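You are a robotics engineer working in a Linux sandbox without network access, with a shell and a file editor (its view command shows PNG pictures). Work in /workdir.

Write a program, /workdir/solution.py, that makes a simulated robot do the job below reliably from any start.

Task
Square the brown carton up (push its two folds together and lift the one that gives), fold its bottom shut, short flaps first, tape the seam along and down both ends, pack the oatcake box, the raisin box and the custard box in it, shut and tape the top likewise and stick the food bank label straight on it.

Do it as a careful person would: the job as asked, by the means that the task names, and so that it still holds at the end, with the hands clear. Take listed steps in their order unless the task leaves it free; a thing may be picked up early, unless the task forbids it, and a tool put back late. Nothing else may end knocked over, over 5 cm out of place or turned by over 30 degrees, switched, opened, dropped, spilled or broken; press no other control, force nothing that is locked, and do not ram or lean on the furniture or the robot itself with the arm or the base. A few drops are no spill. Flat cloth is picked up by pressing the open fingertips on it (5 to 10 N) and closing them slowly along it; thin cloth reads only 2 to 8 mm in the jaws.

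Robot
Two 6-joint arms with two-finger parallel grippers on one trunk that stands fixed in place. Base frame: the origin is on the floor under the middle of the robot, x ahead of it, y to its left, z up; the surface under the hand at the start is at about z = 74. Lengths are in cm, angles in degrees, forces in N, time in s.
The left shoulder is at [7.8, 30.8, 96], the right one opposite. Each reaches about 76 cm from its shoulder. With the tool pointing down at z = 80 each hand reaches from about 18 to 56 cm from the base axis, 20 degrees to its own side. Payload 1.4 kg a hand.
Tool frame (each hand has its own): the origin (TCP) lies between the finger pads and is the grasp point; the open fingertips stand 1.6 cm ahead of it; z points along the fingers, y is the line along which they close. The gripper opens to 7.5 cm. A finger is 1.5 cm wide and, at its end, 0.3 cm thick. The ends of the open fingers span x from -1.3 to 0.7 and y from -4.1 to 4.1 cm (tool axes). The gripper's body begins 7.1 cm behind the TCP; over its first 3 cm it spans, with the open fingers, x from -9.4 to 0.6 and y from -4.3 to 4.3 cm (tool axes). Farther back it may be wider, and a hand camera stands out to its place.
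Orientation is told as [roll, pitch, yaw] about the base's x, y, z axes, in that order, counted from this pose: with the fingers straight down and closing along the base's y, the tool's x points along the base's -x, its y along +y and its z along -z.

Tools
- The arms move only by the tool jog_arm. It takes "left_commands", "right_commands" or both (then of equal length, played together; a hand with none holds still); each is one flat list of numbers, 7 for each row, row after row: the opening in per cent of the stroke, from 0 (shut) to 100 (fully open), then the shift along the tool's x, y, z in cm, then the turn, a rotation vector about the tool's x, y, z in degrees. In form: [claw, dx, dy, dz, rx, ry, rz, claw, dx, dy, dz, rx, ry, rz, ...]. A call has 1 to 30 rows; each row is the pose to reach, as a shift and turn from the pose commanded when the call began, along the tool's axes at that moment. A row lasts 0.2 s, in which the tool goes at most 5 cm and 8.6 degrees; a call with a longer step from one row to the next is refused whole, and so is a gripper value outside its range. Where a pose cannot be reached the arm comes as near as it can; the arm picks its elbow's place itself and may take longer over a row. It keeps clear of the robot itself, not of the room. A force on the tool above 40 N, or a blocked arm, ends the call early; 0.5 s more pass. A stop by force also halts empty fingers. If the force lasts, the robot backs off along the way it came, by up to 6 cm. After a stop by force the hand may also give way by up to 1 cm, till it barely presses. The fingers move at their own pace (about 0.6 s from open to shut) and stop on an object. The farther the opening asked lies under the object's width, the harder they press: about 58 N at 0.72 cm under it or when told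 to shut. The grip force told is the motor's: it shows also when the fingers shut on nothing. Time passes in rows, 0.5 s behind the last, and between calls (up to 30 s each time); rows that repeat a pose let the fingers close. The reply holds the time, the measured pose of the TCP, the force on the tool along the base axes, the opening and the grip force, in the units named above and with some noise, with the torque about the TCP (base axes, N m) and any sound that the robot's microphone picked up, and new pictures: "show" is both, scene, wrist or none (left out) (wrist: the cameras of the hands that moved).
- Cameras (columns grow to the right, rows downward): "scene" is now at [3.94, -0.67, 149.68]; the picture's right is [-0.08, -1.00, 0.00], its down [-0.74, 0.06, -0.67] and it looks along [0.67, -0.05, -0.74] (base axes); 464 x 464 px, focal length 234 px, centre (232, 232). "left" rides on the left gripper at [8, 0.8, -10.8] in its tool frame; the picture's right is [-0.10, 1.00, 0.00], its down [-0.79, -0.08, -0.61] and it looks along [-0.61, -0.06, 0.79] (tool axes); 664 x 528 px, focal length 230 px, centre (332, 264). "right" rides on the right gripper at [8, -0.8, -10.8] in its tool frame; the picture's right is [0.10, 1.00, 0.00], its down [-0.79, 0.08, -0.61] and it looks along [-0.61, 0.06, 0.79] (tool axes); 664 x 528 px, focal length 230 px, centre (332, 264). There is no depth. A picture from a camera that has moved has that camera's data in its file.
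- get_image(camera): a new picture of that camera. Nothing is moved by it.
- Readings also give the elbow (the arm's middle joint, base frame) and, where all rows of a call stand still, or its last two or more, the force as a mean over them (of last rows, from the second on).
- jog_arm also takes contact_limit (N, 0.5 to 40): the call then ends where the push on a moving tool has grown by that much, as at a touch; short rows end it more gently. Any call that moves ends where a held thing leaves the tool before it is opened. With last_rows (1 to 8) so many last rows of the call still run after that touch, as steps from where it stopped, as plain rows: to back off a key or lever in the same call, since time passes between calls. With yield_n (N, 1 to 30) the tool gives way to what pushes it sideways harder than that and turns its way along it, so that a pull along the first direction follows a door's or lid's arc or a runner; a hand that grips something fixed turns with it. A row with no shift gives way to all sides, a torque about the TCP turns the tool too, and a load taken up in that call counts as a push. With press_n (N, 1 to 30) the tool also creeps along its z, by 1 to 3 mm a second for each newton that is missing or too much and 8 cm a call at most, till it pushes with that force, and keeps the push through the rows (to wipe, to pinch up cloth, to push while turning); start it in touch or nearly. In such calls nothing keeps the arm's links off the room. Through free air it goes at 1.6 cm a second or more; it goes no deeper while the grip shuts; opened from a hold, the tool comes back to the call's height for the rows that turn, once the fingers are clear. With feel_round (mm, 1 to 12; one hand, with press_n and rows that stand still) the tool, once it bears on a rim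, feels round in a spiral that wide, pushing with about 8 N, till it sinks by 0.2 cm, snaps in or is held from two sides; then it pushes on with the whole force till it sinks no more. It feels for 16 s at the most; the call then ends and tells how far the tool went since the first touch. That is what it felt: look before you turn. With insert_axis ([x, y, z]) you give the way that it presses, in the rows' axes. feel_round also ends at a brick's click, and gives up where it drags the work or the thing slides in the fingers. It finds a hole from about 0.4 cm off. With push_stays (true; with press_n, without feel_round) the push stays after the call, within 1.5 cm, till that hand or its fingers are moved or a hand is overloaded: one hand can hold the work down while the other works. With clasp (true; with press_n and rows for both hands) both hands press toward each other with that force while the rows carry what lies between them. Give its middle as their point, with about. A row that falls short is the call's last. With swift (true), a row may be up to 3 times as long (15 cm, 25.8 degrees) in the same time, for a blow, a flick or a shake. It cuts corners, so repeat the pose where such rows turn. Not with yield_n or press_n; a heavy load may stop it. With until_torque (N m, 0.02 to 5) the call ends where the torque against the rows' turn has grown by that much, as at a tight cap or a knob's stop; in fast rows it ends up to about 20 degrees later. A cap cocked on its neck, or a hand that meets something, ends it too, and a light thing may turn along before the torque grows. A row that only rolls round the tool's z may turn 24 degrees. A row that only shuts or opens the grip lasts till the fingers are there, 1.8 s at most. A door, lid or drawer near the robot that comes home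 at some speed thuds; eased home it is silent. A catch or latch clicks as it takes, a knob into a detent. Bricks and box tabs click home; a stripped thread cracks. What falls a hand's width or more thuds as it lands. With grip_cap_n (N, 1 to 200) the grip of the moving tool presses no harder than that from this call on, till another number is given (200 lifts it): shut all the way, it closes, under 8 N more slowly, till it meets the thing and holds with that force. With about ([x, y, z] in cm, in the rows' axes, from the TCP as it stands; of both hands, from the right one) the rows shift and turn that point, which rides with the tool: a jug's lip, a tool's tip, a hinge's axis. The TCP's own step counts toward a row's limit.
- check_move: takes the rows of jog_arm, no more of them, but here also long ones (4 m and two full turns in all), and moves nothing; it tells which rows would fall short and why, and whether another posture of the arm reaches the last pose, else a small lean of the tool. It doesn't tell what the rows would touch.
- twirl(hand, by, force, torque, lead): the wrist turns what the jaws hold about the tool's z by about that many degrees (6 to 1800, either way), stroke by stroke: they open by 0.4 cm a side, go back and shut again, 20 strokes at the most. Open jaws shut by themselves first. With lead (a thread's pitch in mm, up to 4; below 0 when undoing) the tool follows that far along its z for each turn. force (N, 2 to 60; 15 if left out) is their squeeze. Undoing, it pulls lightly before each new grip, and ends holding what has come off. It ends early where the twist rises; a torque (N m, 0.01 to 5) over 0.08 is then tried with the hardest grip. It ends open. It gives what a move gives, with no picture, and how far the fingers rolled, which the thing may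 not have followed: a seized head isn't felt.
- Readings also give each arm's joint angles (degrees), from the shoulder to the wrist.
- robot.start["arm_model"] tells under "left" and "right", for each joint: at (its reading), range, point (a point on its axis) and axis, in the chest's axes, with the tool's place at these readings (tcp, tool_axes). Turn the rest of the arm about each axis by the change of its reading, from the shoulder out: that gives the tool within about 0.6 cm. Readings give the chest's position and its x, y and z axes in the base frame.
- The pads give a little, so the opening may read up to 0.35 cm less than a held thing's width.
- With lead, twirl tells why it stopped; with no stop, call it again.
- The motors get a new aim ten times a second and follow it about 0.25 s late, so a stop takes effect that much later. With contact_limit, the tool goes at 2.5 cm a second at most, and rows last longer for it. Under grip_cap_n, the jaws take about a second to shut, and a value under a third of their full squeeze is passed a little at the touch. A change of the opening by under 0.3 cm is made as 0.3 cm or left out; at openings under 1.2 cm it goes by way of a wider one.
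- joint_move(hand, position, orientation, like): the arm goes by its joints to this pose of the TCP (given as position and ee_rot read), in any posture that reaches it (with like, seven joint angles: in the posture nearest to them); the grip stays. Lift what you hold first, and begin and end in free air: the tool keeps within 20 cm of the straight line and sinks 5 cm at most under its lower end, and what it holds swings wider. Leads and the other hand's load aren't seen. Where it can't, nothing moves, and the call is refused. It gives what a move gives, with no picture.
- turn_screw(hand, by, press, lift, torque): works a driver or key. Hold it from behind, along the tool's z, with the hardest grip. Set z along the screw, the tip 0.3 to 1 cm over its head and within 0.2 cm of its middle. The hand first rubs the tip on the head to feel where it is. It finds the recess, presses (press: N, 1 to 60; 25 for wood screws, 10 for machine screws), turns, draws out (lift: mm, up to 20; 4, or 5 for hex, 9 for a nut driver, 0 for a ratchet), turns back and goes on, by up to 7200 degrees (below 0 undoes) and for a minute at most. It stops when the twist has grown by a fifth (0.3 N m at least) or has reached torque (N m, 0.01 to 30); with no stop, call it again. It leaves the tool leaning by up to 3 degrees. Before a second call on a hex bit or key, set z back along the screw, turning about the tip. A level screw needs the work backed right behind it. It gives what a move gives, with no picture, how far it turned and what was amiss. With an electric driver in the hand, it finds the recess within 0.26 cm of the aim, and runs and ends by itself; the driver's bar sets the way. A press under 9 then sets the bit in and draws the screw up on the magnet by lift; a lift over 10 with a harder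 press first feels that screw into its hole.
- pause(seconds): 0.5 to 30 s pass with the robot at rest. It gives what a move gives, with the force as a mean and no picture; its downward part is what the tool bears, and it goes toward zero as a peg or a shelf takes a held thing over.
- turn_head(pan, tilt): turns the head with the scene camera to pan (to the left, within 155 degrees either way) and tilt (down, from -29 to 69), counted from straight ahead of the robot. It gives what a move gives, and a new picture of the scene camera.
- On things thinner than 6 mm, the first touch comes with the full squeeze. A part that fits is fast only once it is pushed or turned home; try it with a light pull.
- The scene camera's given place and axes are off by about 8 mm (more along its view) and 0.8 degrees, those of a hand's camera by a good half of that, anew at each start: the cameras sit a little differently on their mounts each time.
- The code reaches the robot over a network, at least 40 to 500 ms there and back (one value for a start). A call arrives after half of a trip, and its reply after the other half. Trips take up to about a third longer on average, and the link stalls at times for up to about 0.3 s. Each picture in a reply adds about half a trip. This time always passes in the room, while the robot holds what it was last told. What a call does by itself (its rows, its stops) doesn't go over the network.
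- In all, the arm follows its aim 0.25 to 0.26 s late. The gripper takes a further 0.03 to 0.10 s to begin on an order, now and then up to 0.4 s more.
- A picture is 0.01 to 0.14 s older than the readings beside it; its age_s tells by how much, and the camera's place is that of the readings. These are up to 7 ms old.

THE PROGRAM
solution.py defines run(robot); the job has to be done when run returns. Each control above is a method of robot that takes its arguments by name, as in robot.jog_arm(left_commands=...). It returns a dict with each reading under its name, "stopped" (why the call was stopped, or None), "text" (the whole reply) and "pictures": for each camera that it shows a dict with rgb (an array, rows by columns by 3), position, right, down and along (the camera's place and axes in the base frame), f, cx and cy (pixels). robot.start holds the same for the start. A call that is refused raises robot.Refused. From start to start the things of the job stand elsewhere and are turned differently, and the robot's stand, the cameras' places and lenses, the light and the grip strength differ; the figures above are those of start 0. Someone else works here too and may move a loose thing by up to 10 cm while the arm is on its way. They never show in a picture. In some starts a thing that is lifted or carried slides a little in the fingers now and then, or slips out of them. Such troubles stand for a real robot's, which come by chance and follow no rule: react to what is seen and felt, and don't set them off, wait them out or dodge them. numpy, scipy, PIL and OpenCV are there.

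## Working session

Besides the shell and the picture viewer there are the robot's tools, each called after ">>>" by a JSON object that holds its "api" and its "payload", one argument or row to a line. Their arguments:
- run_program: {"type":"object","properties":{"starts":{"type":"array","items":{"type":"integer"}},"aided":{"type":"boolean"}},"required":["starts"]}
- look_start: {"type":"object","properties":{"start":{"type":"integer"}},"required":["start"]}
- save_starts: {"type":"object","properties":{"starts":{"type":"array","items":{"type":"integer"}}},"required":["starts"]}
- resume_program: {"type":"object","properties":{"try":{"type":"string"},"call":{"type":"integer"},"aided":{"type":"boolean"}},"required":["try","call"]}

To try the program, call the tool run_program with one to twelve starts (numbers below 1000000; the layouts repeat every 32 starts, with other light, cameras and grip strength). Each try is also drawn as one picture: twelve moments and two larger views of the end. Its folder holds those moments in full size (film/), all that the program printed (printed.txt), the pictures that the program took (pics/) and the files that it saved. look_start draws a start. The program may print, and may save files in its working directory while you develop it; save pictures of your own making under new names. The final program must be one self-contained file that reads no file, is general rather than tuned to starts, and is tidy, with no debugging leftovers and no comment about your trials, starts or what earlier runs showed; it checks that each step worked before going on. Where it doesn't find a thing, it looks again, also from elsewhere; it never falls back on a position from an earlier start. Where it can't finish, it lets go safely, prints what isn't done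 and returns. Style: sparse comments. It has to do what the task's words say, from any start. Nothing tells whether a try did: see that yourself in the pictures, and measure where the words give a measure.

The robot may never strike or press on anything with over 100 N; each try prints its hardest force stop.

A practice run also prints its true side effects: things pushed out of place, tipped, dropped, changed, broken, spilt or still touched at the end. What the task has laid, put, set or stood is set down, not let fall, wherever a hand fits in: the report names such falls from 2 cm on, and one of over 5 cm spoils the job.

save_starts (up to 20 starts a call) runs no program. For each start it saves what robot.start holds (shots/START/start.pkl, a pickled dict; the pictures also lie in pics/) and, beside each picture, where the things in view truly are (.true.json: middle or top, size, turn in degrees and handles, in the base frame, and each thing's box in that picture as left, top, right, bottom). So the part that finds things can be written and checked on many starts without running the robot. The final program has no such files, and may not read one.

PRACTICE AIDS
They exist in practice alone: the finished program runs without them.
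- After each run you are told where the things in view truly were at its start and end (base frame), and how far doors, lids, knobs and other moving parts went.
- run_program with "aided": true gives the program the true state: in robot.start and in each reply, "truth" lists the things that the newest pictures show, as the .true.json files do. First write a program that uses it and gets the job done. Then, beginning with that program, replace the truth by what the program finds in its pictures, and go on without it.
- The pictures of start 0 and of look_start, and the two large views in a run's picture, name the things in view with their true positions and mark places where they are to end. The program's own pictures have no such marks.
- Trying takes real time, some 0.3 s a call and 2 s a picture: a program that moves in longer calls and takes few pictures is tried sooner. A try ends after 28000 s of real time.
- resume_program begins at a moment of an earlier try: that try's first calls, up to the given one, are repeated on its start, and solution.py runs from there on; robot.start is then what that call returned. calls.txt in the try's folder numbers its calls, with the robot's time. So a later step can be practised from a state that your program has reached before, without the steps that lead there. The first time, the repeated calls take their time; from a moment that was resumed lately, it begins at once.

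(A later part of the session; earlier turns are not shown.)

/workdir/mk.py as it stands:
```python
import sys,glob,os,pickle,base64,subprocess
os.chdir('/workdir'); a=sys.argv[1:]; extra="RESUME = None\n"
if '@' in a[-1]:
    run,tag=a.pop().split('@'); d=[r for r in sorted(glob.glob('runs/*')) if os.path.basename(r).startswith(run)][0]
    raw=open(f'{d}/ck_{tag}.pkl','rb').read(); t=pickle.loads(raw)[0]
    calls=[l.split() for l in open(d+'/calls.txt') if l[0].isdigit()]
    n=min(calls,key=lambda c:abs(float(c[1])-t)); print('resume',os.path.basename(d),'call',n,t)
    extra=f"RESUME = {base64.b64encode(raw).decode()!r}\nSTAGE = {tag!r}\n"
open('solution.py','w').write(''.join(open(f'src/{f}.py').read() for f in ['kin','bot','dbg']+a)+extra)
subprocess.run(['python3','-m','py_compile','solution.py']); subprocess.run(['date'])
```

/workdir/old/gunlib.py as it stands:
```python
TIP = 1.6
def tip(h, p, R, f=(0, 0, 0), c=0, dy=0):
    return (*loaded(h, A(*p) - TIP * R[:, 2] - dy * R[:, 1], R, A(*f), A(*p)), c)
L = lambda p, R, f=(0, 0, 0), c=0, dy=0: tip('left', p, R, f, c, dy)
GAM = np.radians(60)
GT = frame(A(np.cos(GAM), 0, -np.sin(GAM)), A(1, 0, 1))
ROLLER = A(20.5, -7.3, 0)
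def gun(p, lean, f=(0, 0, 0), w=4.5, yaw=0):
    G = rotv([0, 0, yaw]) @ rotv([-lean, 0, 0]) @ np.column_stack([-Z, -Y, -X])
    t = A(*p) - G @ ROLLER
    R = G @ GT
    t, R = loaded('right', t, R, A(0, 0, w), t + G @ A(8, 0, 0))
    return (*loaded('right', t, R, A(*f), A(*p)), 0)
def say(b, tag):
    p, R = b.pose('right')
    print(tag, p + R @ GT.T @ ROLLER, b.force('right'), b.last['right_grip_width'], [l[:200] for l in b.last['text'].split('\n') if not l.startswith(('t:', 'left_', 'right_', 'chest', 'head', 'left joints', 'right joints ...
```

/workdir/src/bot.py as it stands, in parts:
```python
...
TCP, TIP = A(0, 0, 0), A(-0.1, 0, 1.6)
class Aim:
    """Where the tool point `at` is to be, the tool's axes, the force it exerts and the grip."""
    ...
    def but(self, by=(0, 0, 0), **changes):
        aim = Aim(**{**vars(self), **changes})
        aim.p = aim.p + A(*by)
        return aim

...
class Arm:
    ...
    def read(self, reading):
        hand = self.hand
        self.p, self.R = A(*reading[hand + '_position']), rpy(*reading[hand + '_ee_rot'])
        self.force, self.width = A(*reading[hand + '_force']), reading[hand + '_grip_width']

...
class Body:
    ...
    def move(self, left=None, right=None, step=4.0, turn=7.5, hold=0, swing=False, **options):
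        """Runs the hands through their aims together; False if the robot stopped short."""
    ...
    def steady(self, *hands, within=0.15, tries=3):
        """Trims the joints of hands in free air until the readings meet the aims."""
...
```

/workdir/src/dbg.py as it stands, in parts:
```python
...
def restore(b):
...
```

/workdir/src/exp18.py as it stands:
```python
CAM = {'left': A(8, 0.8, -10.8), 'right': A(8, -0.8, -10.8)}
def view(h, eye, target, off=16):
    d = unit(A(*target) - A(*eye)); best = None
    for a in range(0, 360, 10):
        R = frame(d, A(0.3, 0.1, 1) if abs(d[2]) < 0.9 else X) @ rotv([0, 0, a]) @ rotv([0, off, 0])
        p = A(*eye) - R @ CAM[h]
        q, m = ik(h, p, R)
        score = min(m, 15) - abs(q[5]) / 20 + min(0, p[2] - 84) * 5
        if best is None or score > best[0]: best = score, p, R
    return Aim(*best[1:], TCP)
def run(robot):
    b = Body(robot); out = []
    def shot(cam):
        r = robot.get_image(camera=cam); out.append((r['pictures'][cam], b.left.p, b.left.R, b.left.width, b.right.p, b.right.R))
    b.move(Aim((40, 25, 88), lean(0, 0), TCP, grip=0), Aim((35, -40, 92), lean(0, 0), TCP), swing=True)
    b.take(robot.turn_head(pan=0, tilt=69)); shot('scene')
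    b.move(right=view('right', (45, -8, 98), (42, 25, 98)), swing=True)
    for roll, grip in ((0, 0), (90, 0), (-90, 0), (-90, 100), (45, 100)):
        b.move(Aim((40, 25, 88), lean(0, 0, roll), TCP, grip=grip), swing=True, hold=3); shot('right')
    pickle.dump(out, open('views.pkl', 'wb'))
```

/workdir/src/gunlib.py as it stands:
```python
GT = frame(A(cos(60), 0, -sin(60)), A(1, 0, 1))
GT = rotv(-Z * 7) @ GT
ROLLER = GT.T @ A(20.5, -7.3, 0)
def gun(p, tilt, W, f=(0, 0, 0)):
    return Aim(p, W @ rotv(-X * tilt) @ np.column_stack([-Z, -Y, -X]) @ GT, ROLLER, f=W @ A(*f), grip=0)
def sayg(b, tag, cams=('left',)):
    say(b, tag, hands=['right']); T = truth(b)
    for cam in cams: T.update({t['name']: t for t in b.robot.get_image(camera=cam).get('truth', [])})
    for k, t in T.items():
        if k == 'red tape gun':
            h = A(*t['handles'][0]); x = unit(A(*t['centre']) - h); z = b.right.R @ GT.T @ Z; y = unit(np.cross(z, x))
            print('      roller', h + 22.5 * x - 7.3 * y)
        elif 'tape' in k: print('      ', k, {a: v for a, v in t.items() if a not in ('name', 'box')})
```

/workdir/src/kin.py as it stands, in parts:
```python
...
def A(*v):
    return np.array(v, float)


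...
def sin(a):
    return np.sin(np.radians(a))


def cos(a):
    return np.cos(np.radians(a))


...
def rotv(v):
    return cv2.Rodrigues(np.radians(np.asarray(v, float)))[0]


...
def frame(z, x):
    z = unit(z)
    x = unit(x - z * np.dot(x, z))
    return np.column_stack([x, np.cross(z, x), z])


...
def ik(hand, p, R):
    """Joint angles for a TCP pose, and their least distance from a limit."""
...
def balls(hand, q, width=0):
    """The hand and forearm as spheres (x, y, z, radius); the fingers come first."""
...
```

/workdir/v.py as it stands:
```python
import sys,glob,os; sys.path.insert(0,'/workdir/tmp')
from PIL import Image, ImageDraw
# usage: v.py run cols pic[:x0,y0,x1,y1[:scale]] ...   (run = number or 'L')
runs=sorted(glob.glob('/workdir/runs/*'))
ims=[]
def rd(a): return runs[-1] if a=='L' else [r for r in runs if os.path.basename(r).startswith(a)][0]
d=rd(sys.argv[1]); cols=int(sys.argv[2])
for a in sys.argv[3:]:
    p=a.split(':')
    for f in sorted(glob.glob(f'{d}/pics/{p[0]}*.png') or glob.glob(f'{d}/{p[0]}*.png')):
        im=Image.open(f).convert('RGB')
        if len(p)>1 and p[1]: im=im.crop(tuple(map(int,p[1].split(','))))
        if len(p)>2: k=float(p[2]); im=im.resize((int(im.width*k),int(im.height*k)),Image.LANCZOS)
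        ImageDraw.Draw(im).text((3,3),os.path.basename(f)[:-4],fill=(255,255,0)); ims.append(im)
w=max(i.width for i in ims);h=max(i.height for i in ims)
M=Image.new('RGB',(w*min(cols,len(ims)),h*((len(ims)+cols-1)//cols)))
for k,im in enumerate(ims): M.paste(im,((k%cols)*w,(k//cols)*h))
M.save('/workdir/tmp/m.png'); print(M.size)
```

View /workdir/tmp/m.png

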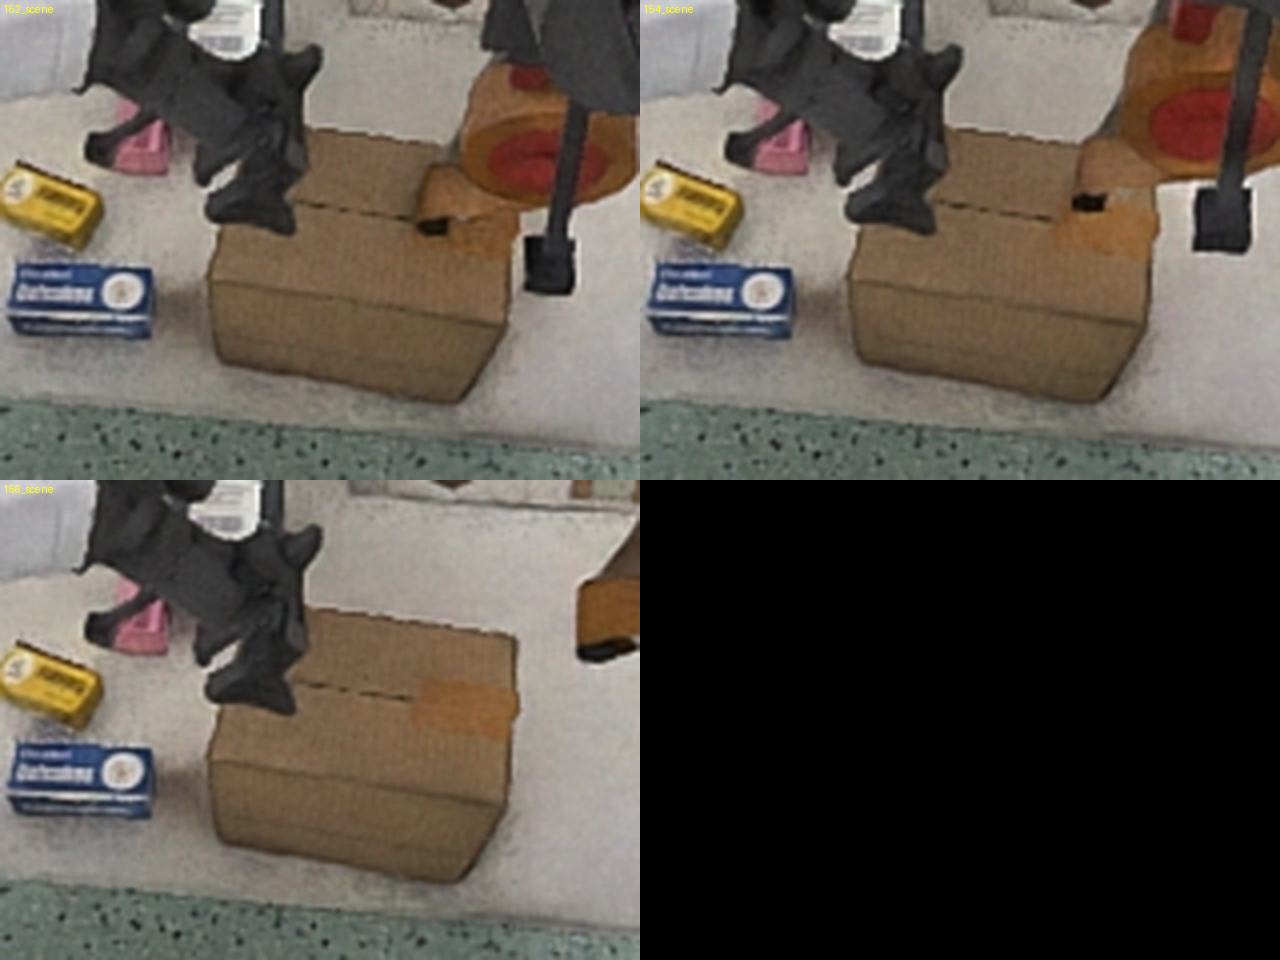

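```bash
cd /workdir && cat > tmp/g2.py <<'E'
import sys; sys.path.insert(0,'src')
from kin import *
np.set_printoptions(precision=0,suppress=True,linewidth=200)
def pose(c,yaw,y,z,l,gam):
    GT = frame(A(cos(gam), 0, -sin(gam)), A(sin(gam),0,cos(gam)))
    G=rotv(Z*yaw)@rotv(-X*l)@np.column_stack([-Z,-Y,-X])
    return c+rotv(Z*yaw)@A(0,y,z)-G@A(20.5,-7.3,0), G@GT
for gam in (60,75):
 for top in (91.9,84.4):
  for cx in (33,39,45):
    print('gam',gam,'top',top,'cx',cx)
    for yaw in (-15,0,15,30):
        out=[]
        for cy in (-4,-10,-16,-22):
            c=A(cx,cy,top); m=[]
            for y,z,l in ((-12.4,-5,8),(-12.4,1,8),(12.4,1,58),(12.4,-5,58)):
                p,R=pose(c,yaw,y,z,l,gam); q,mm=ik('right',p,R); s=balls('right',q,2)
                m.append(mm)
            out.append(f'{min(m[:2]):4.0f}/{min(m[2:]):4.0f}(w{s[-6,0]:3.0f},{s[-6,1]:3.0f})')
        print('   yaw',yaw,' '.join(out))
E
python3 tmp/g2.py
```

```text
gam 60 top 91.9 cx 33
   yaw -15   12/-541(w 24, 17)   24/-421(w 26, 16)   33/-310(w 28, 16)   38/-209(w 30, 15)
   yaw 0   38/-416(w 18, 20)   41/-300(w 19, 20)   42/-194(w 21, 20)   43/ -96(w 23, 19)
   yaw 15   49/-258(w 12, 24)   48/-155(w 12, 24)   46/ -63(w 13, 22)   43/ -11(w 13, 16)
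   yaw 30   52/ -76(w  4, 26)   49/  -3(w  4, 22)   45/   8(w  4, 16)   39/  12(w  4, 10)
gam 60 top 91.9 cx 39
   yaw -15   29/-578(w 28, 16)   37/-454(w 30, 16)   42/-339(w 33, 15)   46/-229(w 35, 14)
   yaw 0   46/-416(w 23, 21)   48/-294(w 25, 21)   49/-180(w 27, 20)   49/ -73(w 30, 20)
   yaw 15   53/-212(w 18, 26)   52/-106(w 19, 25)   51/ -10(w 20, 22)   49/  14(w 20, 16)
   yaw 30   54/ -26(w 11, 27)   52/  16(w 11, 21)   48/  16(w 11, 15)   43/  17(w 11,  9)
gam 60 top 91.9 cx 45
   yaw -15   38/-618(w 32, 16)   44/-489(w 35, 15)   48/-365(w 37, 15)   51/-245(w 41, 13)
   yaw 0   51/-410(w 28, 22)   53/-281(w 31, 21)   53/-161(w 33, 21)   53/ -52(w 36, 19)
   yaw 15   55/-183(w 23, 26)   55/ -80(w 25, 25)   53/  16(w 26, 21)   51/  18(w 26, 14)
   yaw 30   53/  -8(w 17, 26)   51/  21(w 17, 20)   48/  22(w 17, 13)   43/  24(w 18,  7)
gam 60 top 84.4 cx 33
   yaw -15   28/-488(w 24, 18)   34/-366(w 26, 17)   30/-255(w 28, 17)   28/-152(w 31, 16)
   yaw 0   36/-360(w 18, 22)   31/-243(w 20, 22)   30/-135(w 21, 22)   32/ -36(w 23, 20)
   yaw 15   37/-198(w 12, 26)   34/ -95(w 12, 26)   35/ -11(w 13, 22)   39/   7(w 13, 16)
   yaw 30   43/ -15(w  4, 28)   42/  13(w  4, 22)   44/  13(w  4, 16)   46/  13(w  4, 10)
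gam 60 top 84.4 cx 39
   yaw -15   40/-523(w 29, 17)   38/-398(w 31, 17)   33/-281(w 33, 16)   33/-170(w 36, 16)
   yaw 0   42/-357(w 24, 22)   37/-234(w 25, 22)   36/-119(w 28, 22)   38/  -9(w 30, 20)
   yaw 15   45/-152(w 18, 28)   43/ -45(w 19, 27)   44/  14(w 20, 22)   47/  14(w 20, 16)
   yaw 30   53/  16(w 11, 27)   52/  16(w 11, 21)   54/  16(w 11, 15)   50/  17(w 11,  9)
gam 60 top 84.4 cx 45
   yaw -15   45/-562(w 33, 17)   45/-431(w 35, 16)   41/-306(w 38, 16)   40/-185(w 42, 15)
   yaw 0   50/-350(w 29, 23)   47/-221(w 31, 23)   46/-101(w 34, 22)   47/   8(w 36, 19)
   yaw 15   56/-130(w 24, 28)   54/ -27(w 26, 27)   55/  16(w 26, 21)   58/  18(w 26, 14)
   yaw 30   66/  20(w 17, 26)   65/  21(w 17, 20)   59/  22(w 17, 13)   52/  24(w 18,  7)
gam 75 top 91.9 cx 33
   yaw -15   18/-452(w 23, 18)   29/-328(w 24, 18)   27/-207(w 27, 19)   27/ -83(w 30, 19)
   yaw 0   37/-252(w 17, 25)   34/-128(w 19, 25)   34/ -13(w 20, 23)   35/   7(w 20, 17)
   yaw 15   38/ -32(w 10, 29)   36/   9(w 10, 23)   37/   9(w 11, 17)   41/  10(w 11, 11)
   yaw 30   43/  14(w  3, 21)   42/  14(w  3, 15)   45/  13(w  3,  9)   33/  13(w  3,  3)
gam 75 top 91.9 cx 39
   yaw -15   29/-444(w 28, 20)   39/-297(w 30, 20)   36/-147(w 34, 21)   35/ -19(w 36, 19)
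   yaw 0   41/-174(w 24, 27)   38/ -63(w 25, 27)   38/   9(w 26, 21)   39/  11(w 26, 15)
   yaw 15   44/  -8(w 17, 28)   43/  14(w 17, 21)   44/  15(w 17, 15)   47/  17(w 17,  9)
   yaw 30   52/  21(w 10, 20)   51/  21(w 10, 14)   48/  22(w 10,  7)   38/  23(w 10,  1)
gam 75 top 91.9 cx 45
   yaw -15   38/-398(w 34, 21)   44/-248(w 37, 21)   41/-123(w 40, 20)   40/ -22(w 42, 17)
   yaw 0   48/-159(w 29, 27)   45/ -60(w 31, 25)   45/  14(w 32, 20)   47/  17(w 32, 14)
   yaw 15   54/ -14(w 23, 27)   52/  20(w 23, 20)   53/  22(w 23, 14)   56/  25(w 23,  8)
   yaw 30   63/  28(w 16, 19)   60/  29(w 16, 13)   50/  31(w 16,  7)   41/  34(w 16,  1)
gam 75 top 84.4 cx 33
   yaw -15   18/-401(w 23, 19)   20/-276(w 25, 19)   16/-153(w 27, 20)   15/ -26(w 30, 20)
   yaw 0   20/-196(w 18, 27)   17/ -71(w 19, 27)   16/   6(w 20, 23)   18/   7(w 20, 17)
   yaw 15   21/   8(w 10, 29)   19/   9(w 10, 23)   21/   9(w 11, 17)   25/  10(w 11, 11)
   yaw 30   27/  14(w  3, 21)   27/  14(w  3, 15)   30/  13(w  3,  9)   33/  13(w  3,  3)
gam 75 top 84.4 cx 39
   yaw -15   29/-391(w 28, 21)   22/-241(w 31, 22)   18/ -92(w 35, 22)   18/   7(w 36, 19)
   yaw 0   25/-126(w 24, 29)   22/ -16(w 26, 28)   21/   9(w 26, 21)   23/  11(w 26, 15)
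   yaw 15   29/  13(w 17, 28)   28/  14(w 17, 21)   29/  15(w 17, 15)   33/  17(w 17,  9)
   yaw 30   38/  21(w 10, 20)   37/  21(w 10, 14)   40/  22(w 10,  7)   38/  23(w 10,  1)
gam 75 top 84.4 cx 45
   yaw -15   35/-344(w 34, 23)   28/-200(w 37, 23)   25/ -76(w 40, 22)   25/  10(w 42, 17)
   yaw 0   34/-115(w 30, 28)   31/ -17(w 32, 27)   30/  14(w 32, 20)   32/  17(w 32, 14)
   yaw 15   40/  18(w 23, 27)   38/  20(w 23, 20)   40/  22(w 23, 14)   43/  25(w 23,  8)
   yaw 30   51/  28(w 16, 19)   50/  29(w 16, 13)   50/  31(w 16,  7)   41/  33(w 16,  1)
```

```bash
cd /workdir && sed -n 1,10p src/exp18.py >> src/gunlib.py && cat > src/exp25.py <<'E'
def run(robot):
    b = Body(robot)
    restore(b)
    c, W = b.v
    P = lambda y, z, tilt, fy=0, fz=0: gun(c + W @ A(-1, y, z), tilt, W, (0, fy, fz))
    b.move(right=P(-15, -4.5, 5)); sayg(b, 'near', ())
    for y, z, fy, fz in ((-13, -4.5, 0, 0), (-12.2, -4.5, 0, 0), (-12.2, -4.5, 2, 0), (-12.2, -4.5, 4, 0), (-12.2, -2.5, 4, 0), (-12.2, -0.5, 4, 0), (-12, 0.5, 3, -2), (-11.3, 1.2, 2, -3), (-10, 1.3, 0, -4), (-7, 1.3, 0, -4)):
        b.move(right=P(y, z, 5, fy, fz), step=0.7, show='scene'); sayg(b, (y, z, fy, fz), ())
    b.move(right=P(-7, 10, 10), step=1)
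    b.move(right=P(-30, 5, 10), show='scene'); sayg(b, 'away', ())
    b.move(b.left.aim.but((0, 2, 6), f=(0, 0, 0)), step=1, show='scene'); say(b, 'free')
    b.move(b.left.aim.but((-10, -10, 5)))
    b.move(view('left', (27, -25, 100), (38, -16, 88)), swing=True, show='wrist')
E
python3 mk.py gunlib exp25 048@gun; python3 dry.py 27 | grep -E "MARGIN|UNREACH|Error"
```

```text
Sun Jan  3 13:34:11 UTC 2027
resume 048_start27 call ['108', '254.6', 's', 'jog_arm'] 254.6
UNREACHABLE left [ 30.9 -15.8  91. ] [  79.   65.   44.   87.  146. -127.] -8.8
MARGIN left -8.8 [ 30.9 -15.8  91. ] [  79.   65.   44.   87.  146. -127.] t 275.7
MARGIN end t 280.8
```

```bash
cd /workdir && cat >> src/gunlib.py <<'E'
def down(b):
    at = Aim((46, -48, 76.9), rotv(Z * 36) @ frame(A(cos(60), 0, -sin(60)), A(1, 0, 1)), TCP, grip=0)
    b.move(right=at.but(Z * 20), swing=True, step=3, turn=6)
    b.move(right=[at.but(Z * 3), at], step=2); b.right.load = None
    b.move(right=[at.but(grip=60)], hold=2); b.move(right=at.but(Z * 14, grip=60))
E
python3 - <<'E'
s=open('/workdir/src/exp25.py').read()
s=s[:s.index("    b.move(b.left.aim.but((-10")]+"    down(b)\n    b.move(right=view('right', (36, -36, 97), (38, -16, 88)), swing=True, show='wrist')\n"
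open('/workdir/src/exp25.py','w').write(s)
E
python3 mk.py gunlib exp25 048@gun; python3 dry.py 27 | grep -E "MARGIN|UNREACH|Error"
```

```text
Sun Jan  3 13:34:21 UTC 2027
resume 048_start27 call ['108', '254.6', 's', 'jog_arm'] 254.6
MARGIN end t 288.5
```

>>> {"api": "resume_program", "payload": {
  "try": "048_start27",
  "call": 108,
  "aided": true
}}

```text
start 27: the program ran to its end; ended at 288 s after 19 calls; force stops 0; side effects: none; picture: runs/050_start27/film.png
truly, at the start (base frame, cm): brown carton middle [43.8, -4.0, 74.2], turned -91.0 degrees; oatcake box middle [36.5, 20.0, 76.0], turned -87.0 degrees; brown carton inside top [39.3, -3.9, 81.8], turned -91.0 degrees; raisin box middle [46.7, 25.9, 75.8], turned 72.0 degrees; custard box middle [58.1, 17.8, 76.1], turned 4.0 degrees; food bank label middle [69.0, 10.0, 81.5], turned -90.0 degrees; brown carton front bottom flap middle [34.9, -3.8, 74.2], turned to 0.0 degrees (shut 90.0, open 0.0); brown carton left bottom flap middle [35.3, -0.3, 74.8], turned to 0.0 degrees (shut 90.0, open 0.0); brown carton back bottom flap middle [34.7, -18.8, 75.1], turned to 0.0 degrees (shut 90.0, open 0.0); brown carton left wall middle [43.8, -0.4, 74.8], turned to 2.0 degrees (shut 90.0, open 0.0); brown carton back wall middle [43.6, -18.9, 75.1], turned to 178.0 degrees (shut 90.0, open 0.0); brown carton front top flap middle [52.6, -4.1, 74.2], turned to 0.0 degrees (shut 90.0, open 0.0); brown carton left top flap middle [52.3, -0.5, 74.8], turned to 0.0 degrees (shut 90.0, open 0.0); brown carton back top flap middle [52.5, -19.1, 75.1], turned to 0.0 degrees (shut 90.0, open 0.0); red tape gun middle [53.4, -39.6, 76.9], turned 10.0 degrees
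truly, at the end (base frame, cm): brown carton middle [31.2, -4.2, 86.6], turned -95.0 degrees; oatcake box middle [36.5, 20.0, 76.0], turned -87.0 degrees; brown carton inside top [38.9, -4.9, 91.1], turned -95.0 degrees; raisin box middle [46.7, 25.9, 75.8], turned 72.0 degrees; custard box middle [58.1, 17.8, 76.1], turned 4.0 degrees; food bank label middle [69.0, 10.0, 81.5], turned -90.0 degrees; brown carton left bottom flap middle [39.4, 2.2, 90.5], turned to 102.6 degrees (shut 90.0, open 0.0); brown carton front bottom flap middle [34.3, -4.5, 94.0], turned to 53.4 degrees (shut 90.0, open 0.0); brown carton right wall middle [37.9, -16.4, 86.6], turned to 87.4 degrees (shut 90.0, open 0.0); brown carton back bottom flap middle [43.4, -6.0, 94.0], turned to 53.5 degrees (shut 90.0, open 0.0); brown carton left wall middle [39.9, 5.9, 86.6], turned to 87.4 degrees (shut 90.0, open 0.0); brown carton right top flap middle [37.9, -16.4, 78.2], turned to -0.0 degrees (shut 90.0, open 0.0); brown carton right bottom flap middle [38.4, -12.7, 90.6], turned to 101.6 degrees (shut 90.0, open 0.0); brown carton back wall middle [46.5, -6.2, 86.6], turned to 92.6 degrees (shut 90.0, open 0.0); brown carton left top flap middle [39.9, 5.9, 78.2], turned to -0.0 degrees (shut 90.0, open 0.0); brown carton front top flap middle [31.3, -4.2, 77.8], turned to 1.5 degrees (shut 90.0, open 0.0)
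truly, parts that move: brown carton front bottom flap turns from 90 (shut) to 0 (open) degrees: 0 at the start, 0 to 90.6 on the way, 53.4 at the end; brown carton left bottom flap turns from 90 (shut) to 0 (open) degrees: 0 at the start, 0 to 102.6 on the way, 102.6 at the end; brown carton back bottom flap turns from 90 (shut) to 0 (open) degrees: 0 at the start, 0 to 90.6 on the way, 53.5 at the end; brown carton left wall turns from 90 (shut) to 0 (open) degrees: 2 at the start, 2 to 87.5 on the way, 87.4 at the end; brown carton back wall turns from 90 (shut) to 0 (open) degrees: 178 at the start, 92.5 to 178 on the way, 92.6 at the end; brown carton front top flap turns from 90 (shut) to 0 (open) degrees: 0 at the start, 0 to 2.4 on the way, 1.5 at the end; brown carton left top flap turns from 90 (shut) to 0 (open) degrees: 0 at the start, 0 to 0 on the way, -0 at the end; brown carton back top flap turns from 90 (shut) to 0 (open) degrees: 0 at the start, 0 to 0 on the way, 0 at the end
ftf=2 lbf=103 lw=88 rbf=102 rw=88 |brown [31.1, -4.2, 86.6] y-95 t90
      roller [ 37.5 -20.   87.2]
[(-13, -4.5, 0, 0)] t257 R[ 36.5 -18.1 86.9] e[-0.1 0. -0.3] F[-2 -3 -6] bbf=91 bw=92 fbf=91 ftf=2 lbf=103 lw=88 rbf=102 rw=88 |brown [31.1, -4.2, 86.6] y-95 t90
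      roller [ 37.4 -18.4  86.6]
[(-12.2, -4.5, 0, 0)] t258 R[ 36.6 -17.6 87. ] e[-0.2 -0.3 -0.2] F[ 1 0 -3] bbf=91 bw=92 fbf=91 ftf=2 lbf=103 lw=88 rbf=102 rw=88 |brown [31.1, -4.2, 86.6] y-95 t90
      roller [ 37.4 -17.8  86.6]
[(-12.2, -4.5, 2, 0)] t259 R[ 36.6 -17.3 87. ] e[-0.2 0.1 -0.2] F[-1 -4 -6] bbf=91 bw=92 fbf=91 ftf=2 lbf=103 lw=88 rbf=102 rw=88 |brown [31.1, -4.2, 86.6] y-95 t90
      roller [ 37.4 -17.8  86.6]
[(-12.2, -4.5, 4, 0)] t260 R[ 36.6 -17.  87.1] e[-0.1 0.3 -0.1] F[ 0 -4 -4] bbf=91 bw=92 fbf=91 ftf=2 lbf=103 lw=88 rbf=102 rw=88 |brown [31.1, -4.2, 86.6] y-95 t90
      roller [ 37.3 -18.   86.6]
   ! heard: rip
[(-12.2, -2.5, 4, 0)] t261 R[ 36.6 -17.  88.8] e[-0.1 0.3 -0.4] F[-4 -6 -8] bbf=91 bw=92 fbf=91 ftf=2 lbf=103 lw=88 rbf=102 rw=88 |brown [31.2, -4.2, 86.6] y-95 t90
      roller [ 37.5 -17.9  88.4]
   ! heard: rip
[(-12.2, -0.5, 4, 0)] t262 R[ 36.6 -17.  90.8] e[-0.1 0.3 -0.4] F[-2 -6 -9] bbf=91 bw=92 fbf=91 ftf=2 lbf=103 lw=88 rbf=102 rw=88 |brown [31.2, -4.2, 86.6] y-95 t90
      roller [ 37.5 -17.9  90.4]
[(-12, 0.5, 3, -2)] t264 R[ 36.1 -17.1 91.3] e[-0.7 0. -0.9] F[ 0 -4 -6] bbf=91 bw=92 fbf=91 ftf=2 lbf=103 lw=88 rbf=102 rw=88 |brown [31.2, -4.2, 86.6] y-95 t90
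      roller [ 36.9 -17.9  90.8]
[(-11.3, 1.2, 2, -3)] t265 R[ 35.1 -17.1 91.1] e[-1.8 -0.6 -1.8] F[ -3 -5 -10] bbf=91 bw=92 fbf=91 ftf=2 lbf=103 lw=88 rbf=102 rw=88 |brown [31.2, -4.2, 86.6] y-95 t90
      roller [ 35.7 -17.6  90.7]
[(-10, 1.3, 0, -4)] t266 R[ 34. -17.1 90.4] e[-3. -2. -2.6] F[-2 -4 -8] bbf=91 bw=92 fbf=91 ftf=2 lbf=103 lw=88 rbf=102 rw=88 |brown [31.2, -4.2, 86.6] y-95 t90
      roller [ 34.9 -17.6  89.9]
[(-7, 1.3, 0, -4)] t267 R[ 34. -16.9 89.9] e[-3.4 -4.8 -3.1] F[-2 -5 -7] bbf=91 bw=92 fbf=91 ftf=2 lbf=103 lw=88 rbf=102 rw=88 |brown [31.2, -4.2, 86.6] y-95 t90
      roller [ 34.6 -17.6  89.3]
   ! heard: snap
[away] t272 R[ 34.6 -35.2 96.7] e[-0.2 -0.2 -0. ] F[-1 1 -4] bbf=91 bw=92 fbf=91 ftf=2 lbf=103 lw=88 rbf=102 rw=88 |brown [31.2, -4.2, 86.6] y-95 t90
      roller [ 35.6 -36.   96.5]
[free] t274 L[39.3 2.5 97.8] e[-0.1 -0. -0.3] F[ 0 -1 -2] R[ 34.7 -35.2 96.7] e[-0.1 -0.2 -0. ] F[-1 2 -2] bbf=54 bw=93 fbf=53 ftf=2 lbf=103 lw=87 rbf=102 rw=87 |brown [31.2, -4.2, 86.6] y-95 t90
```

```bash
cd /workdir && ls runs/050*/pics | grep png | tail -3; python3 v.py L 2 '1??_right'
```

```text
159_scene.png
160_scene.png
165_right.png
(1328, 528)
```

View /workdir/tmp/m.png

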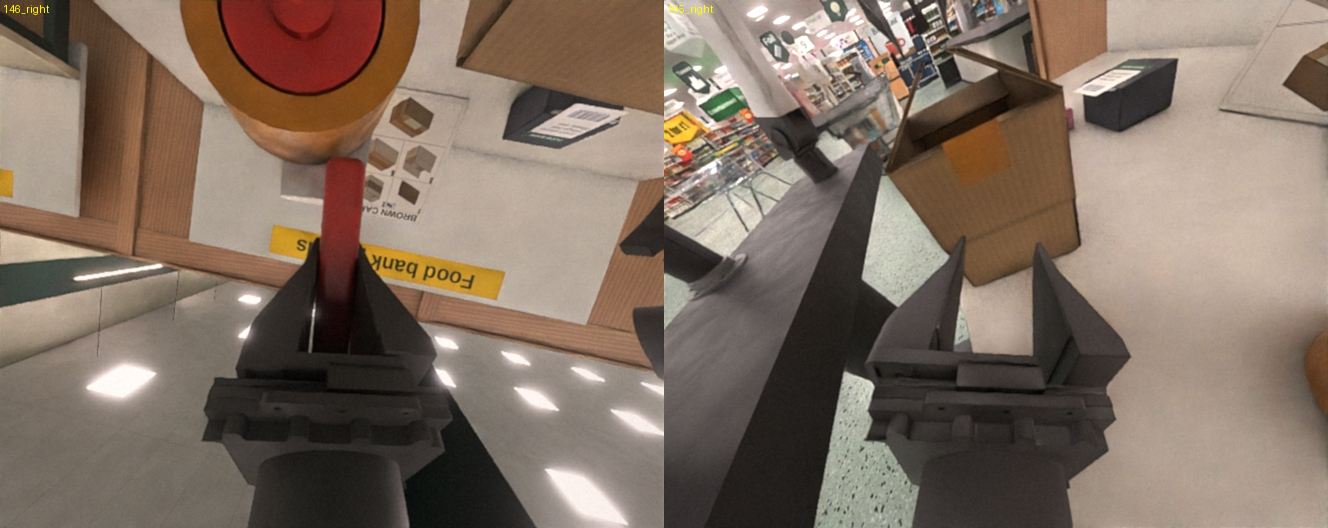

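```bash
cd /workdir && cat > src/exp25.py <<'E'
def run(robot):
    b = Body(robot)
    restore(b)
    c, W = b.v
    P = lambda y, z, tilt, fy=0, fz=0: gun(c + W @ A(-0.8, y, z), tilt, W, (0, fy, fz))
    b.move(right=[P(-15, 4, 8), P(-4, 4, 8)]); b.steady('right'); sayg(b, 'near', ())
    for y, z, fy, fz in ((-4, 1.3, 0, 0), (-4, 1.3, 0, -3), (-7, 1.3, 0, -3), (-10, 1.3, 0, -3), (-11, 1.3, 0, -1), (-14, 1.3, 0, 0), (-14, -1.5, 0, 0), (-14, -5, 0, 0)):
        b.move(right=P(y, z, 8, fy, fz), step=0.7, show='scene'); sayg(b, (y, z, fy, fz), ())
    b.move(right=P(-30, 5, 10), show='scene'); sayg(b, 'away', ())
    b.move(b.left.aim.but((0, 2, 6), f=(0, 0, 0)), step=1, show='scene'); say(b, 'free')
    down(b)
    b.move(right=view('right', (36, -32, 102), (38, -16, 90)), swing=True, show='wrist')
E
python3 mk.py gunlib exp25 048@gun; python3 dry.py 27 | grep -E "MARGIN|UNREACH|Error"
```

```text
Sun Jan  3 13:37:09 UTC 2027
resume 048_start27 call ['108', '254.6', 's', 'jog_arm'] 254.6
MARGIN end t 289.3
```

>>> {"api": "resume_program", "payload": {
  "try": "048_start27",
  "call": 108,
  "aided": true
}}

```text
start 27: the program ran to its end; ended at 288 s after 18 calls; force stops 0; side effects: none; picture: runs/051_start27/film.png
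truly, at the start (base frame, cm): brown carton middle [43.8, -4.0, 74.2], turned -91.0 degrees; oatcake box middle [36.5, 20.0, 76.0], turned -87.0 degrees; brown carton inside top [39.3, -3.9, 81.8], turned -91.0 degrees; raisin box middle [46.7, 25.9, 75.8], turned 72.0 degrees; custard box middle [58.1, 17.8, 76.1], turned 4.0 degrees; food bank label middle [69.0, 10.0, 81.5], turned -90.0 degrees; brown carton front bottom flap middle [34.9, -3.8, 74.2], turned to 0.0 degrees (shut 90.0, open 0.0); brown carton left bottom flap middle [35.3, -0.3, 74.8], turned to 0.0 degrees (shut 90.0, open 0.0); brown carton back bottom flap middle [34.7, -18.8, 75.1], turned to 0.0 degrees (shut 90.0, open 0.0); brown carton left wall middle [43.8, -0.4, 74.8], turned to 2.0 degrees (shut 90.0, open 0.0); brown carton back wall middle [43.6, -18.9, 75.1], turned to 178.0 degrees (shut 90.0, open 0.0); brown carton front top flap middle [52.6, -4.1, 74.2], turned to 0.0 degrees (shut 90.0, open 0.0); brown carton left top flap middle [52.3, -0.5, 74.8], turned to 0.0 degrees (shut 90.0, open 0.0); brown carton back top flap middle [52.5, -19.1, 75.1], turned to 0.0 degrees (shut 90.0, open 0.0); red tape gun middle [53.4, -39.6, 76.9], turned 10.0 degrees
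truly, at the end (base frame, cm): brown carton middle [31.2, -4.2, 86.6], turned -95.0 degrees; oatcake box middle [36.5, 20.0, 76.0], turned -87.0 degrees; brown carton inside top [38.8, -4.9, 91.1], turned -95.0 degrees; raisin box middle [46.7, 25.9, 75.8], turned 72.0 degrees; custard box middle [58.1, 17.8, 76.1], turned 4.0 degrees; food bank label middle [69.0, 10.0, 81.5], turned -90.0 degrees; brown carton left bottom flap middle [39.3, 2.2, 90.5], turned to 102.6 degrees (shut 90.0, open 0.0); brown carton right wall middle [37.8, -16.4, 86.6], turned to 87.5 degrees (shut 90.0, open 0.0); brown carton front bottom flap middle [35.0, -4.6, 91.7], turned to 90.6 degrees (shut 90.0, open 0.0); brown carton left wall middle [39.8, 5.9, 86.6], turned to 87.5 degrees (shut 90.0, open 0.0); brown carton back bottom flap middle [42.6, -5.9, 91.7], turned to 90.6 degrees (shut 90.0, open 0.0); brown carton right bottom flap middle [38.3, -12.7, 90.6], turned to 101.6 degrees (shut 90.0, open 0.0); brown carton right top flap middle [37.8, -16.4, 78.2], turned to -0.0 degrees (shut 90.0, open 0.0); brown carton back wall middle [46.4, -6.2, 86.6], turned to 92.5 degrees (shut 90.0, open 0.0); brown carton left top flap middle [39.8, 5.9, 78.2], turned to -0.0 degrees (shut 90.0, open 0.0); brown carton front top flap middle [31.3, -4.3, 77.8], turned to 2.0 degrees (shut 90.0, open 0.0)
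truly, parts that move: brown carton front bottom flap turns from 90 (shut) to 0 (open) degrees: 0 at the start, 0 to 90.6 on the way, 90.6 at the end; brown carton left bottom flap turns from 90 (shut) to 0 (open) degrees: 0 at the start, 0 to 102.6 on the way, 102.6 at the end; brown carton back bottom flap turns from 90 (shut) to 0 (open) degrees: 0 at the start, 0 to 90.6 on the way, 90.6 at the end; brown carton left wall turns from 90 (shut) to 0 (open) degrees: 2 at the start, 2 to 87.5 on the way, 87.5 at the end; brown carton back wall turns from 90 (shut) to 0 (open) degrees: 178 at the start, 92.5 to 178 on the way, 92.5 at the end; brown carton front top flap turns from 90 (shut) to 0 (open) degrees: 0 at the start, 0 to 2.4 on the way, 2 at the end; brown carton left top flap turns from 90 (shut) to 0 (open) degrees: 0 at the start, 0 to 0 on the way, -0 at the end; brown carton back top flap turns from 90 (shut) to 0 (open) degrees: 0 at the start, 0 to 0 on the way, 0 at the end
[near] t258 R[37.9 -9.2 95.7] e[ 0.1 0. -0. ] F[ 2 3 -1] bbf=91 bw=92 fbf=91 ftf=2 lbf=103 lw=88 rbf=102 rw=88 |brown [31.1, -4.2, 86.6] y-95 t90
      roller [38.5 -9.1 95.2]
[(-4, 1.3, 0, 0)] t260 R[38.2 -8.7 93.5] e[0.3 0.5 0.5] F[ 0 2 -2] bbf=91 bw=92 fbf=91 ftf=2 lbf=103 lw=88 rbf=102 rw=88 |brown [31.1, -4.2, 86.6] y-95 t90
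      roller [38.9 -8.9 93. ]
   ! heard: rip
[(-4, 1.3, 0, -3)] t261 R[38.2 -8.7 93.5] e[0.3 0.4 0.5] F[2 4 3] bbf=91 bw=92 fbf=91 ftf=2 lbf=103 lw=88 rbf=102 rw=88 |brown [31.1, -4.2, 86.6] y-95 t90
      roller [38.9 -8.9 93. ]
   ! heard: rip
[(-7, 1.3, 0, -3)] t262 R[ 37.8 -11.1 93.4] e[0.3 1. 0.4] F[-1 3 3] bbf=91 bw=92 fbf=91 ftf=2 lbf=103 lw=88 rbf=102 rw=88 |brown [31.1, -4.2, 86.6] y-95 t90
      roller [ 38.7 -11.   93.1]
   ! heard: rip
[(-10, 1.3, 0, -3)] t264 R[ 37.5 -14.2 93.4] e[0.3 1. 0.4] F[1 3 1] bbf=91 bw=92 fbf=91 ftf=2 lbf=103 lw=88 rbf=102 rw=88 |brown [31.1, -4.2, 86.6] y-95 t90
      roller [ 38.3 -14.1  93.1]
[(-11, 1.3, 0, -1)] t265 R[ 37.6 -15.3 93.4] e[0.5 0.8 0.4] F[ 2 3 -1] bbf=91 bw=92 fbf=91 ftf=2 lbf=103 lw=88 rbf=102 rw=88 |brown [31.2, -4.2, 86.6] y-95 t90
      roller [ 38.4 -15.3  93.2]
   ! heard: rip
[(-14, 1.3, 0, 0)] t267 R[ 37. -18.9 93.2] e[0.2 0.3 0.2] F[ 2 2 -1] bbf=91 bw=92 fbf=91 ftf=2 lbf=103 lw=88 rbf=102 rw=88 |brown [31.2, -4.2, 86.6] y-95 t90
      roller [ 37.8 -19.   92.9]
   ! heard: snap
[(-14, -1.5, 0, 0)] t268 R[ 36.7 -19.  90.3] e[-0.1 0.1 0.1] F[ 1 2 -1] bbf=91 bw=92 fbf=91 ftf=2 lbf=103 lw=88 rbf=102 rw=88 |brown [31.2, -4.2, 86.6] y-95 t90
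      roller [ 37.4 -19.1  89.9]
[(-14, -5, 0, 0)] t270 R[ 36.7 -19.  86.8] e[-0.1 0.2 0.1] F[1 2 0] bbf=91 bw=92 fbf=91 ftf=2 lbf=103 lw=88 rbf=102 rw=88 |brown [31.2, -4.2, 86.6] y-95 t90
      roller [ 37.5 -19.1  86.5]
[away] t272 R[ 35.1 -35.1 96.8] e[ 0.1 -0.1 0.1] F[ 0 2 -4] bbf=91 bw=92 fbf=91 ftf=2 lbf=103 lw=88 rbf=102 rw=88 |brown [31.2, -4.2, 86.6] y-95 t90
      roller [ 36.1 -35.5  96.6]
[free] t274 L[39.4 2.5 97.8] e[ 0. -0. -0.3] F[-2 -1 -3] R[ 35.1 -35.1 96.8] e[ 0.1 -0.1 0.1] F[-1 1 -6] bbf=91 bw=92 fbf=91 ftf=2 lbf=103 lw=88 rbf=102 rw=88 |brown [31.2, -4.2, 86.6] y-95 t90
```

```bash
cd /workdir && python3 v.py L 2 '16?_right' '15[5-9]_scene:170,190,330,310:2'
```

```text
(1328, 1584)
```

View /workdir/tmp/m.png

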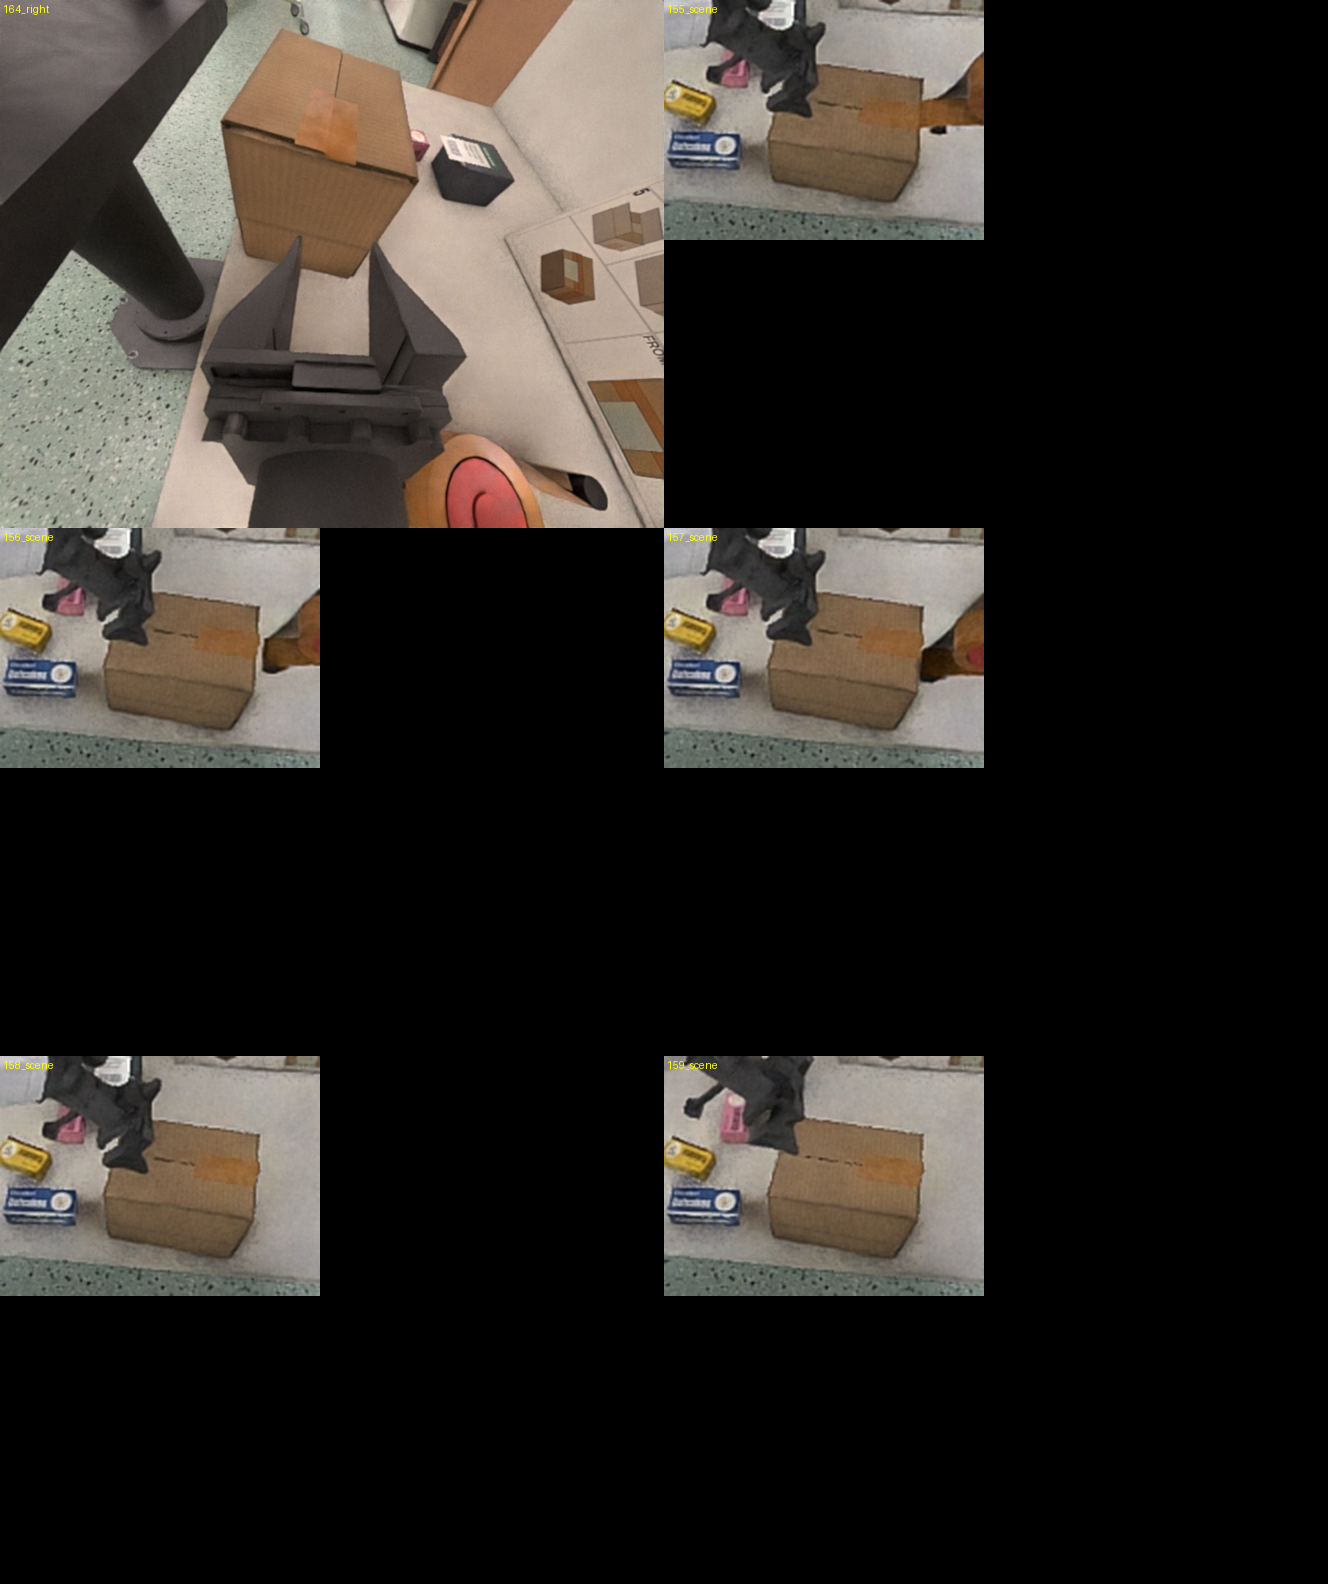

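```bash
cd /workdir && cat > src/exp25.py <<'E'
def run(robot):
    b = Body(robot)
    restore(b)
    c, W = b.v
    P = lambda y, z, tilt, fy=0, fz=0: gun(c + W @ A(-0.8, y, z), tilt, W, (0, fy, fz))
    b.move(right=[P(-15, 4, 8), P(-10, 4, 8)]); b.steady('right'); sayg(b, 'near', ())
    for y, z, fy, fz in ((-10, 1.6, 0, 0), (-9, 1.2, 0, 0), (-8, 0.8, 0, 0), (-7, 0.4, 0, 0), (-6, 0, 0, 0), (-5, -0.4, 0, 0), (-4, -0.8, 0, 0), (-2, 1.3, 0, -4), (-10, 1.3, 0, -4)):
        b.move(right=P(y, z, 8, fy, fz), step=0.7, show='scene'); sayg(b, (y, z, fy, fz), ())
    b.move(right=[P(-10, 4, 8), P(-16, 4, 5)])
    b.move(b.left.aim.but((0, 2, 6), f=(0, 0, 0)), P(-15, -4, 5), step=1, show='scene'); say(b, 'free')
    for y, z in ((-12.2, -4), (-11.2, -4), (-10.2, -2.5), (-9.2, -1), (-8.2, -3)):
        b.move(right=P(y, z, 5), step=0.5, show='scene'); sayg(b, (y, z), ())
    b.move(right=P(-30, 5, 10), show='scene'); sayg(b, 'away', ())
    down(b)
    b.move(right=view('right', (36, -30, 102), (38, -14, 90)), swing=True, show='wrist')
E
python3 mk.py gunlib exp25 048@gun; python3 dry.py 27 | grep -E "MARGIN|UNREACH|Error"
```

```text
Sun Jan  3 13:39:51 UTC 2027
resume 048_start27 call ['108', '254.6', 's', 'jog_arm'] 254.6
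MARGIN end t 300.0
```

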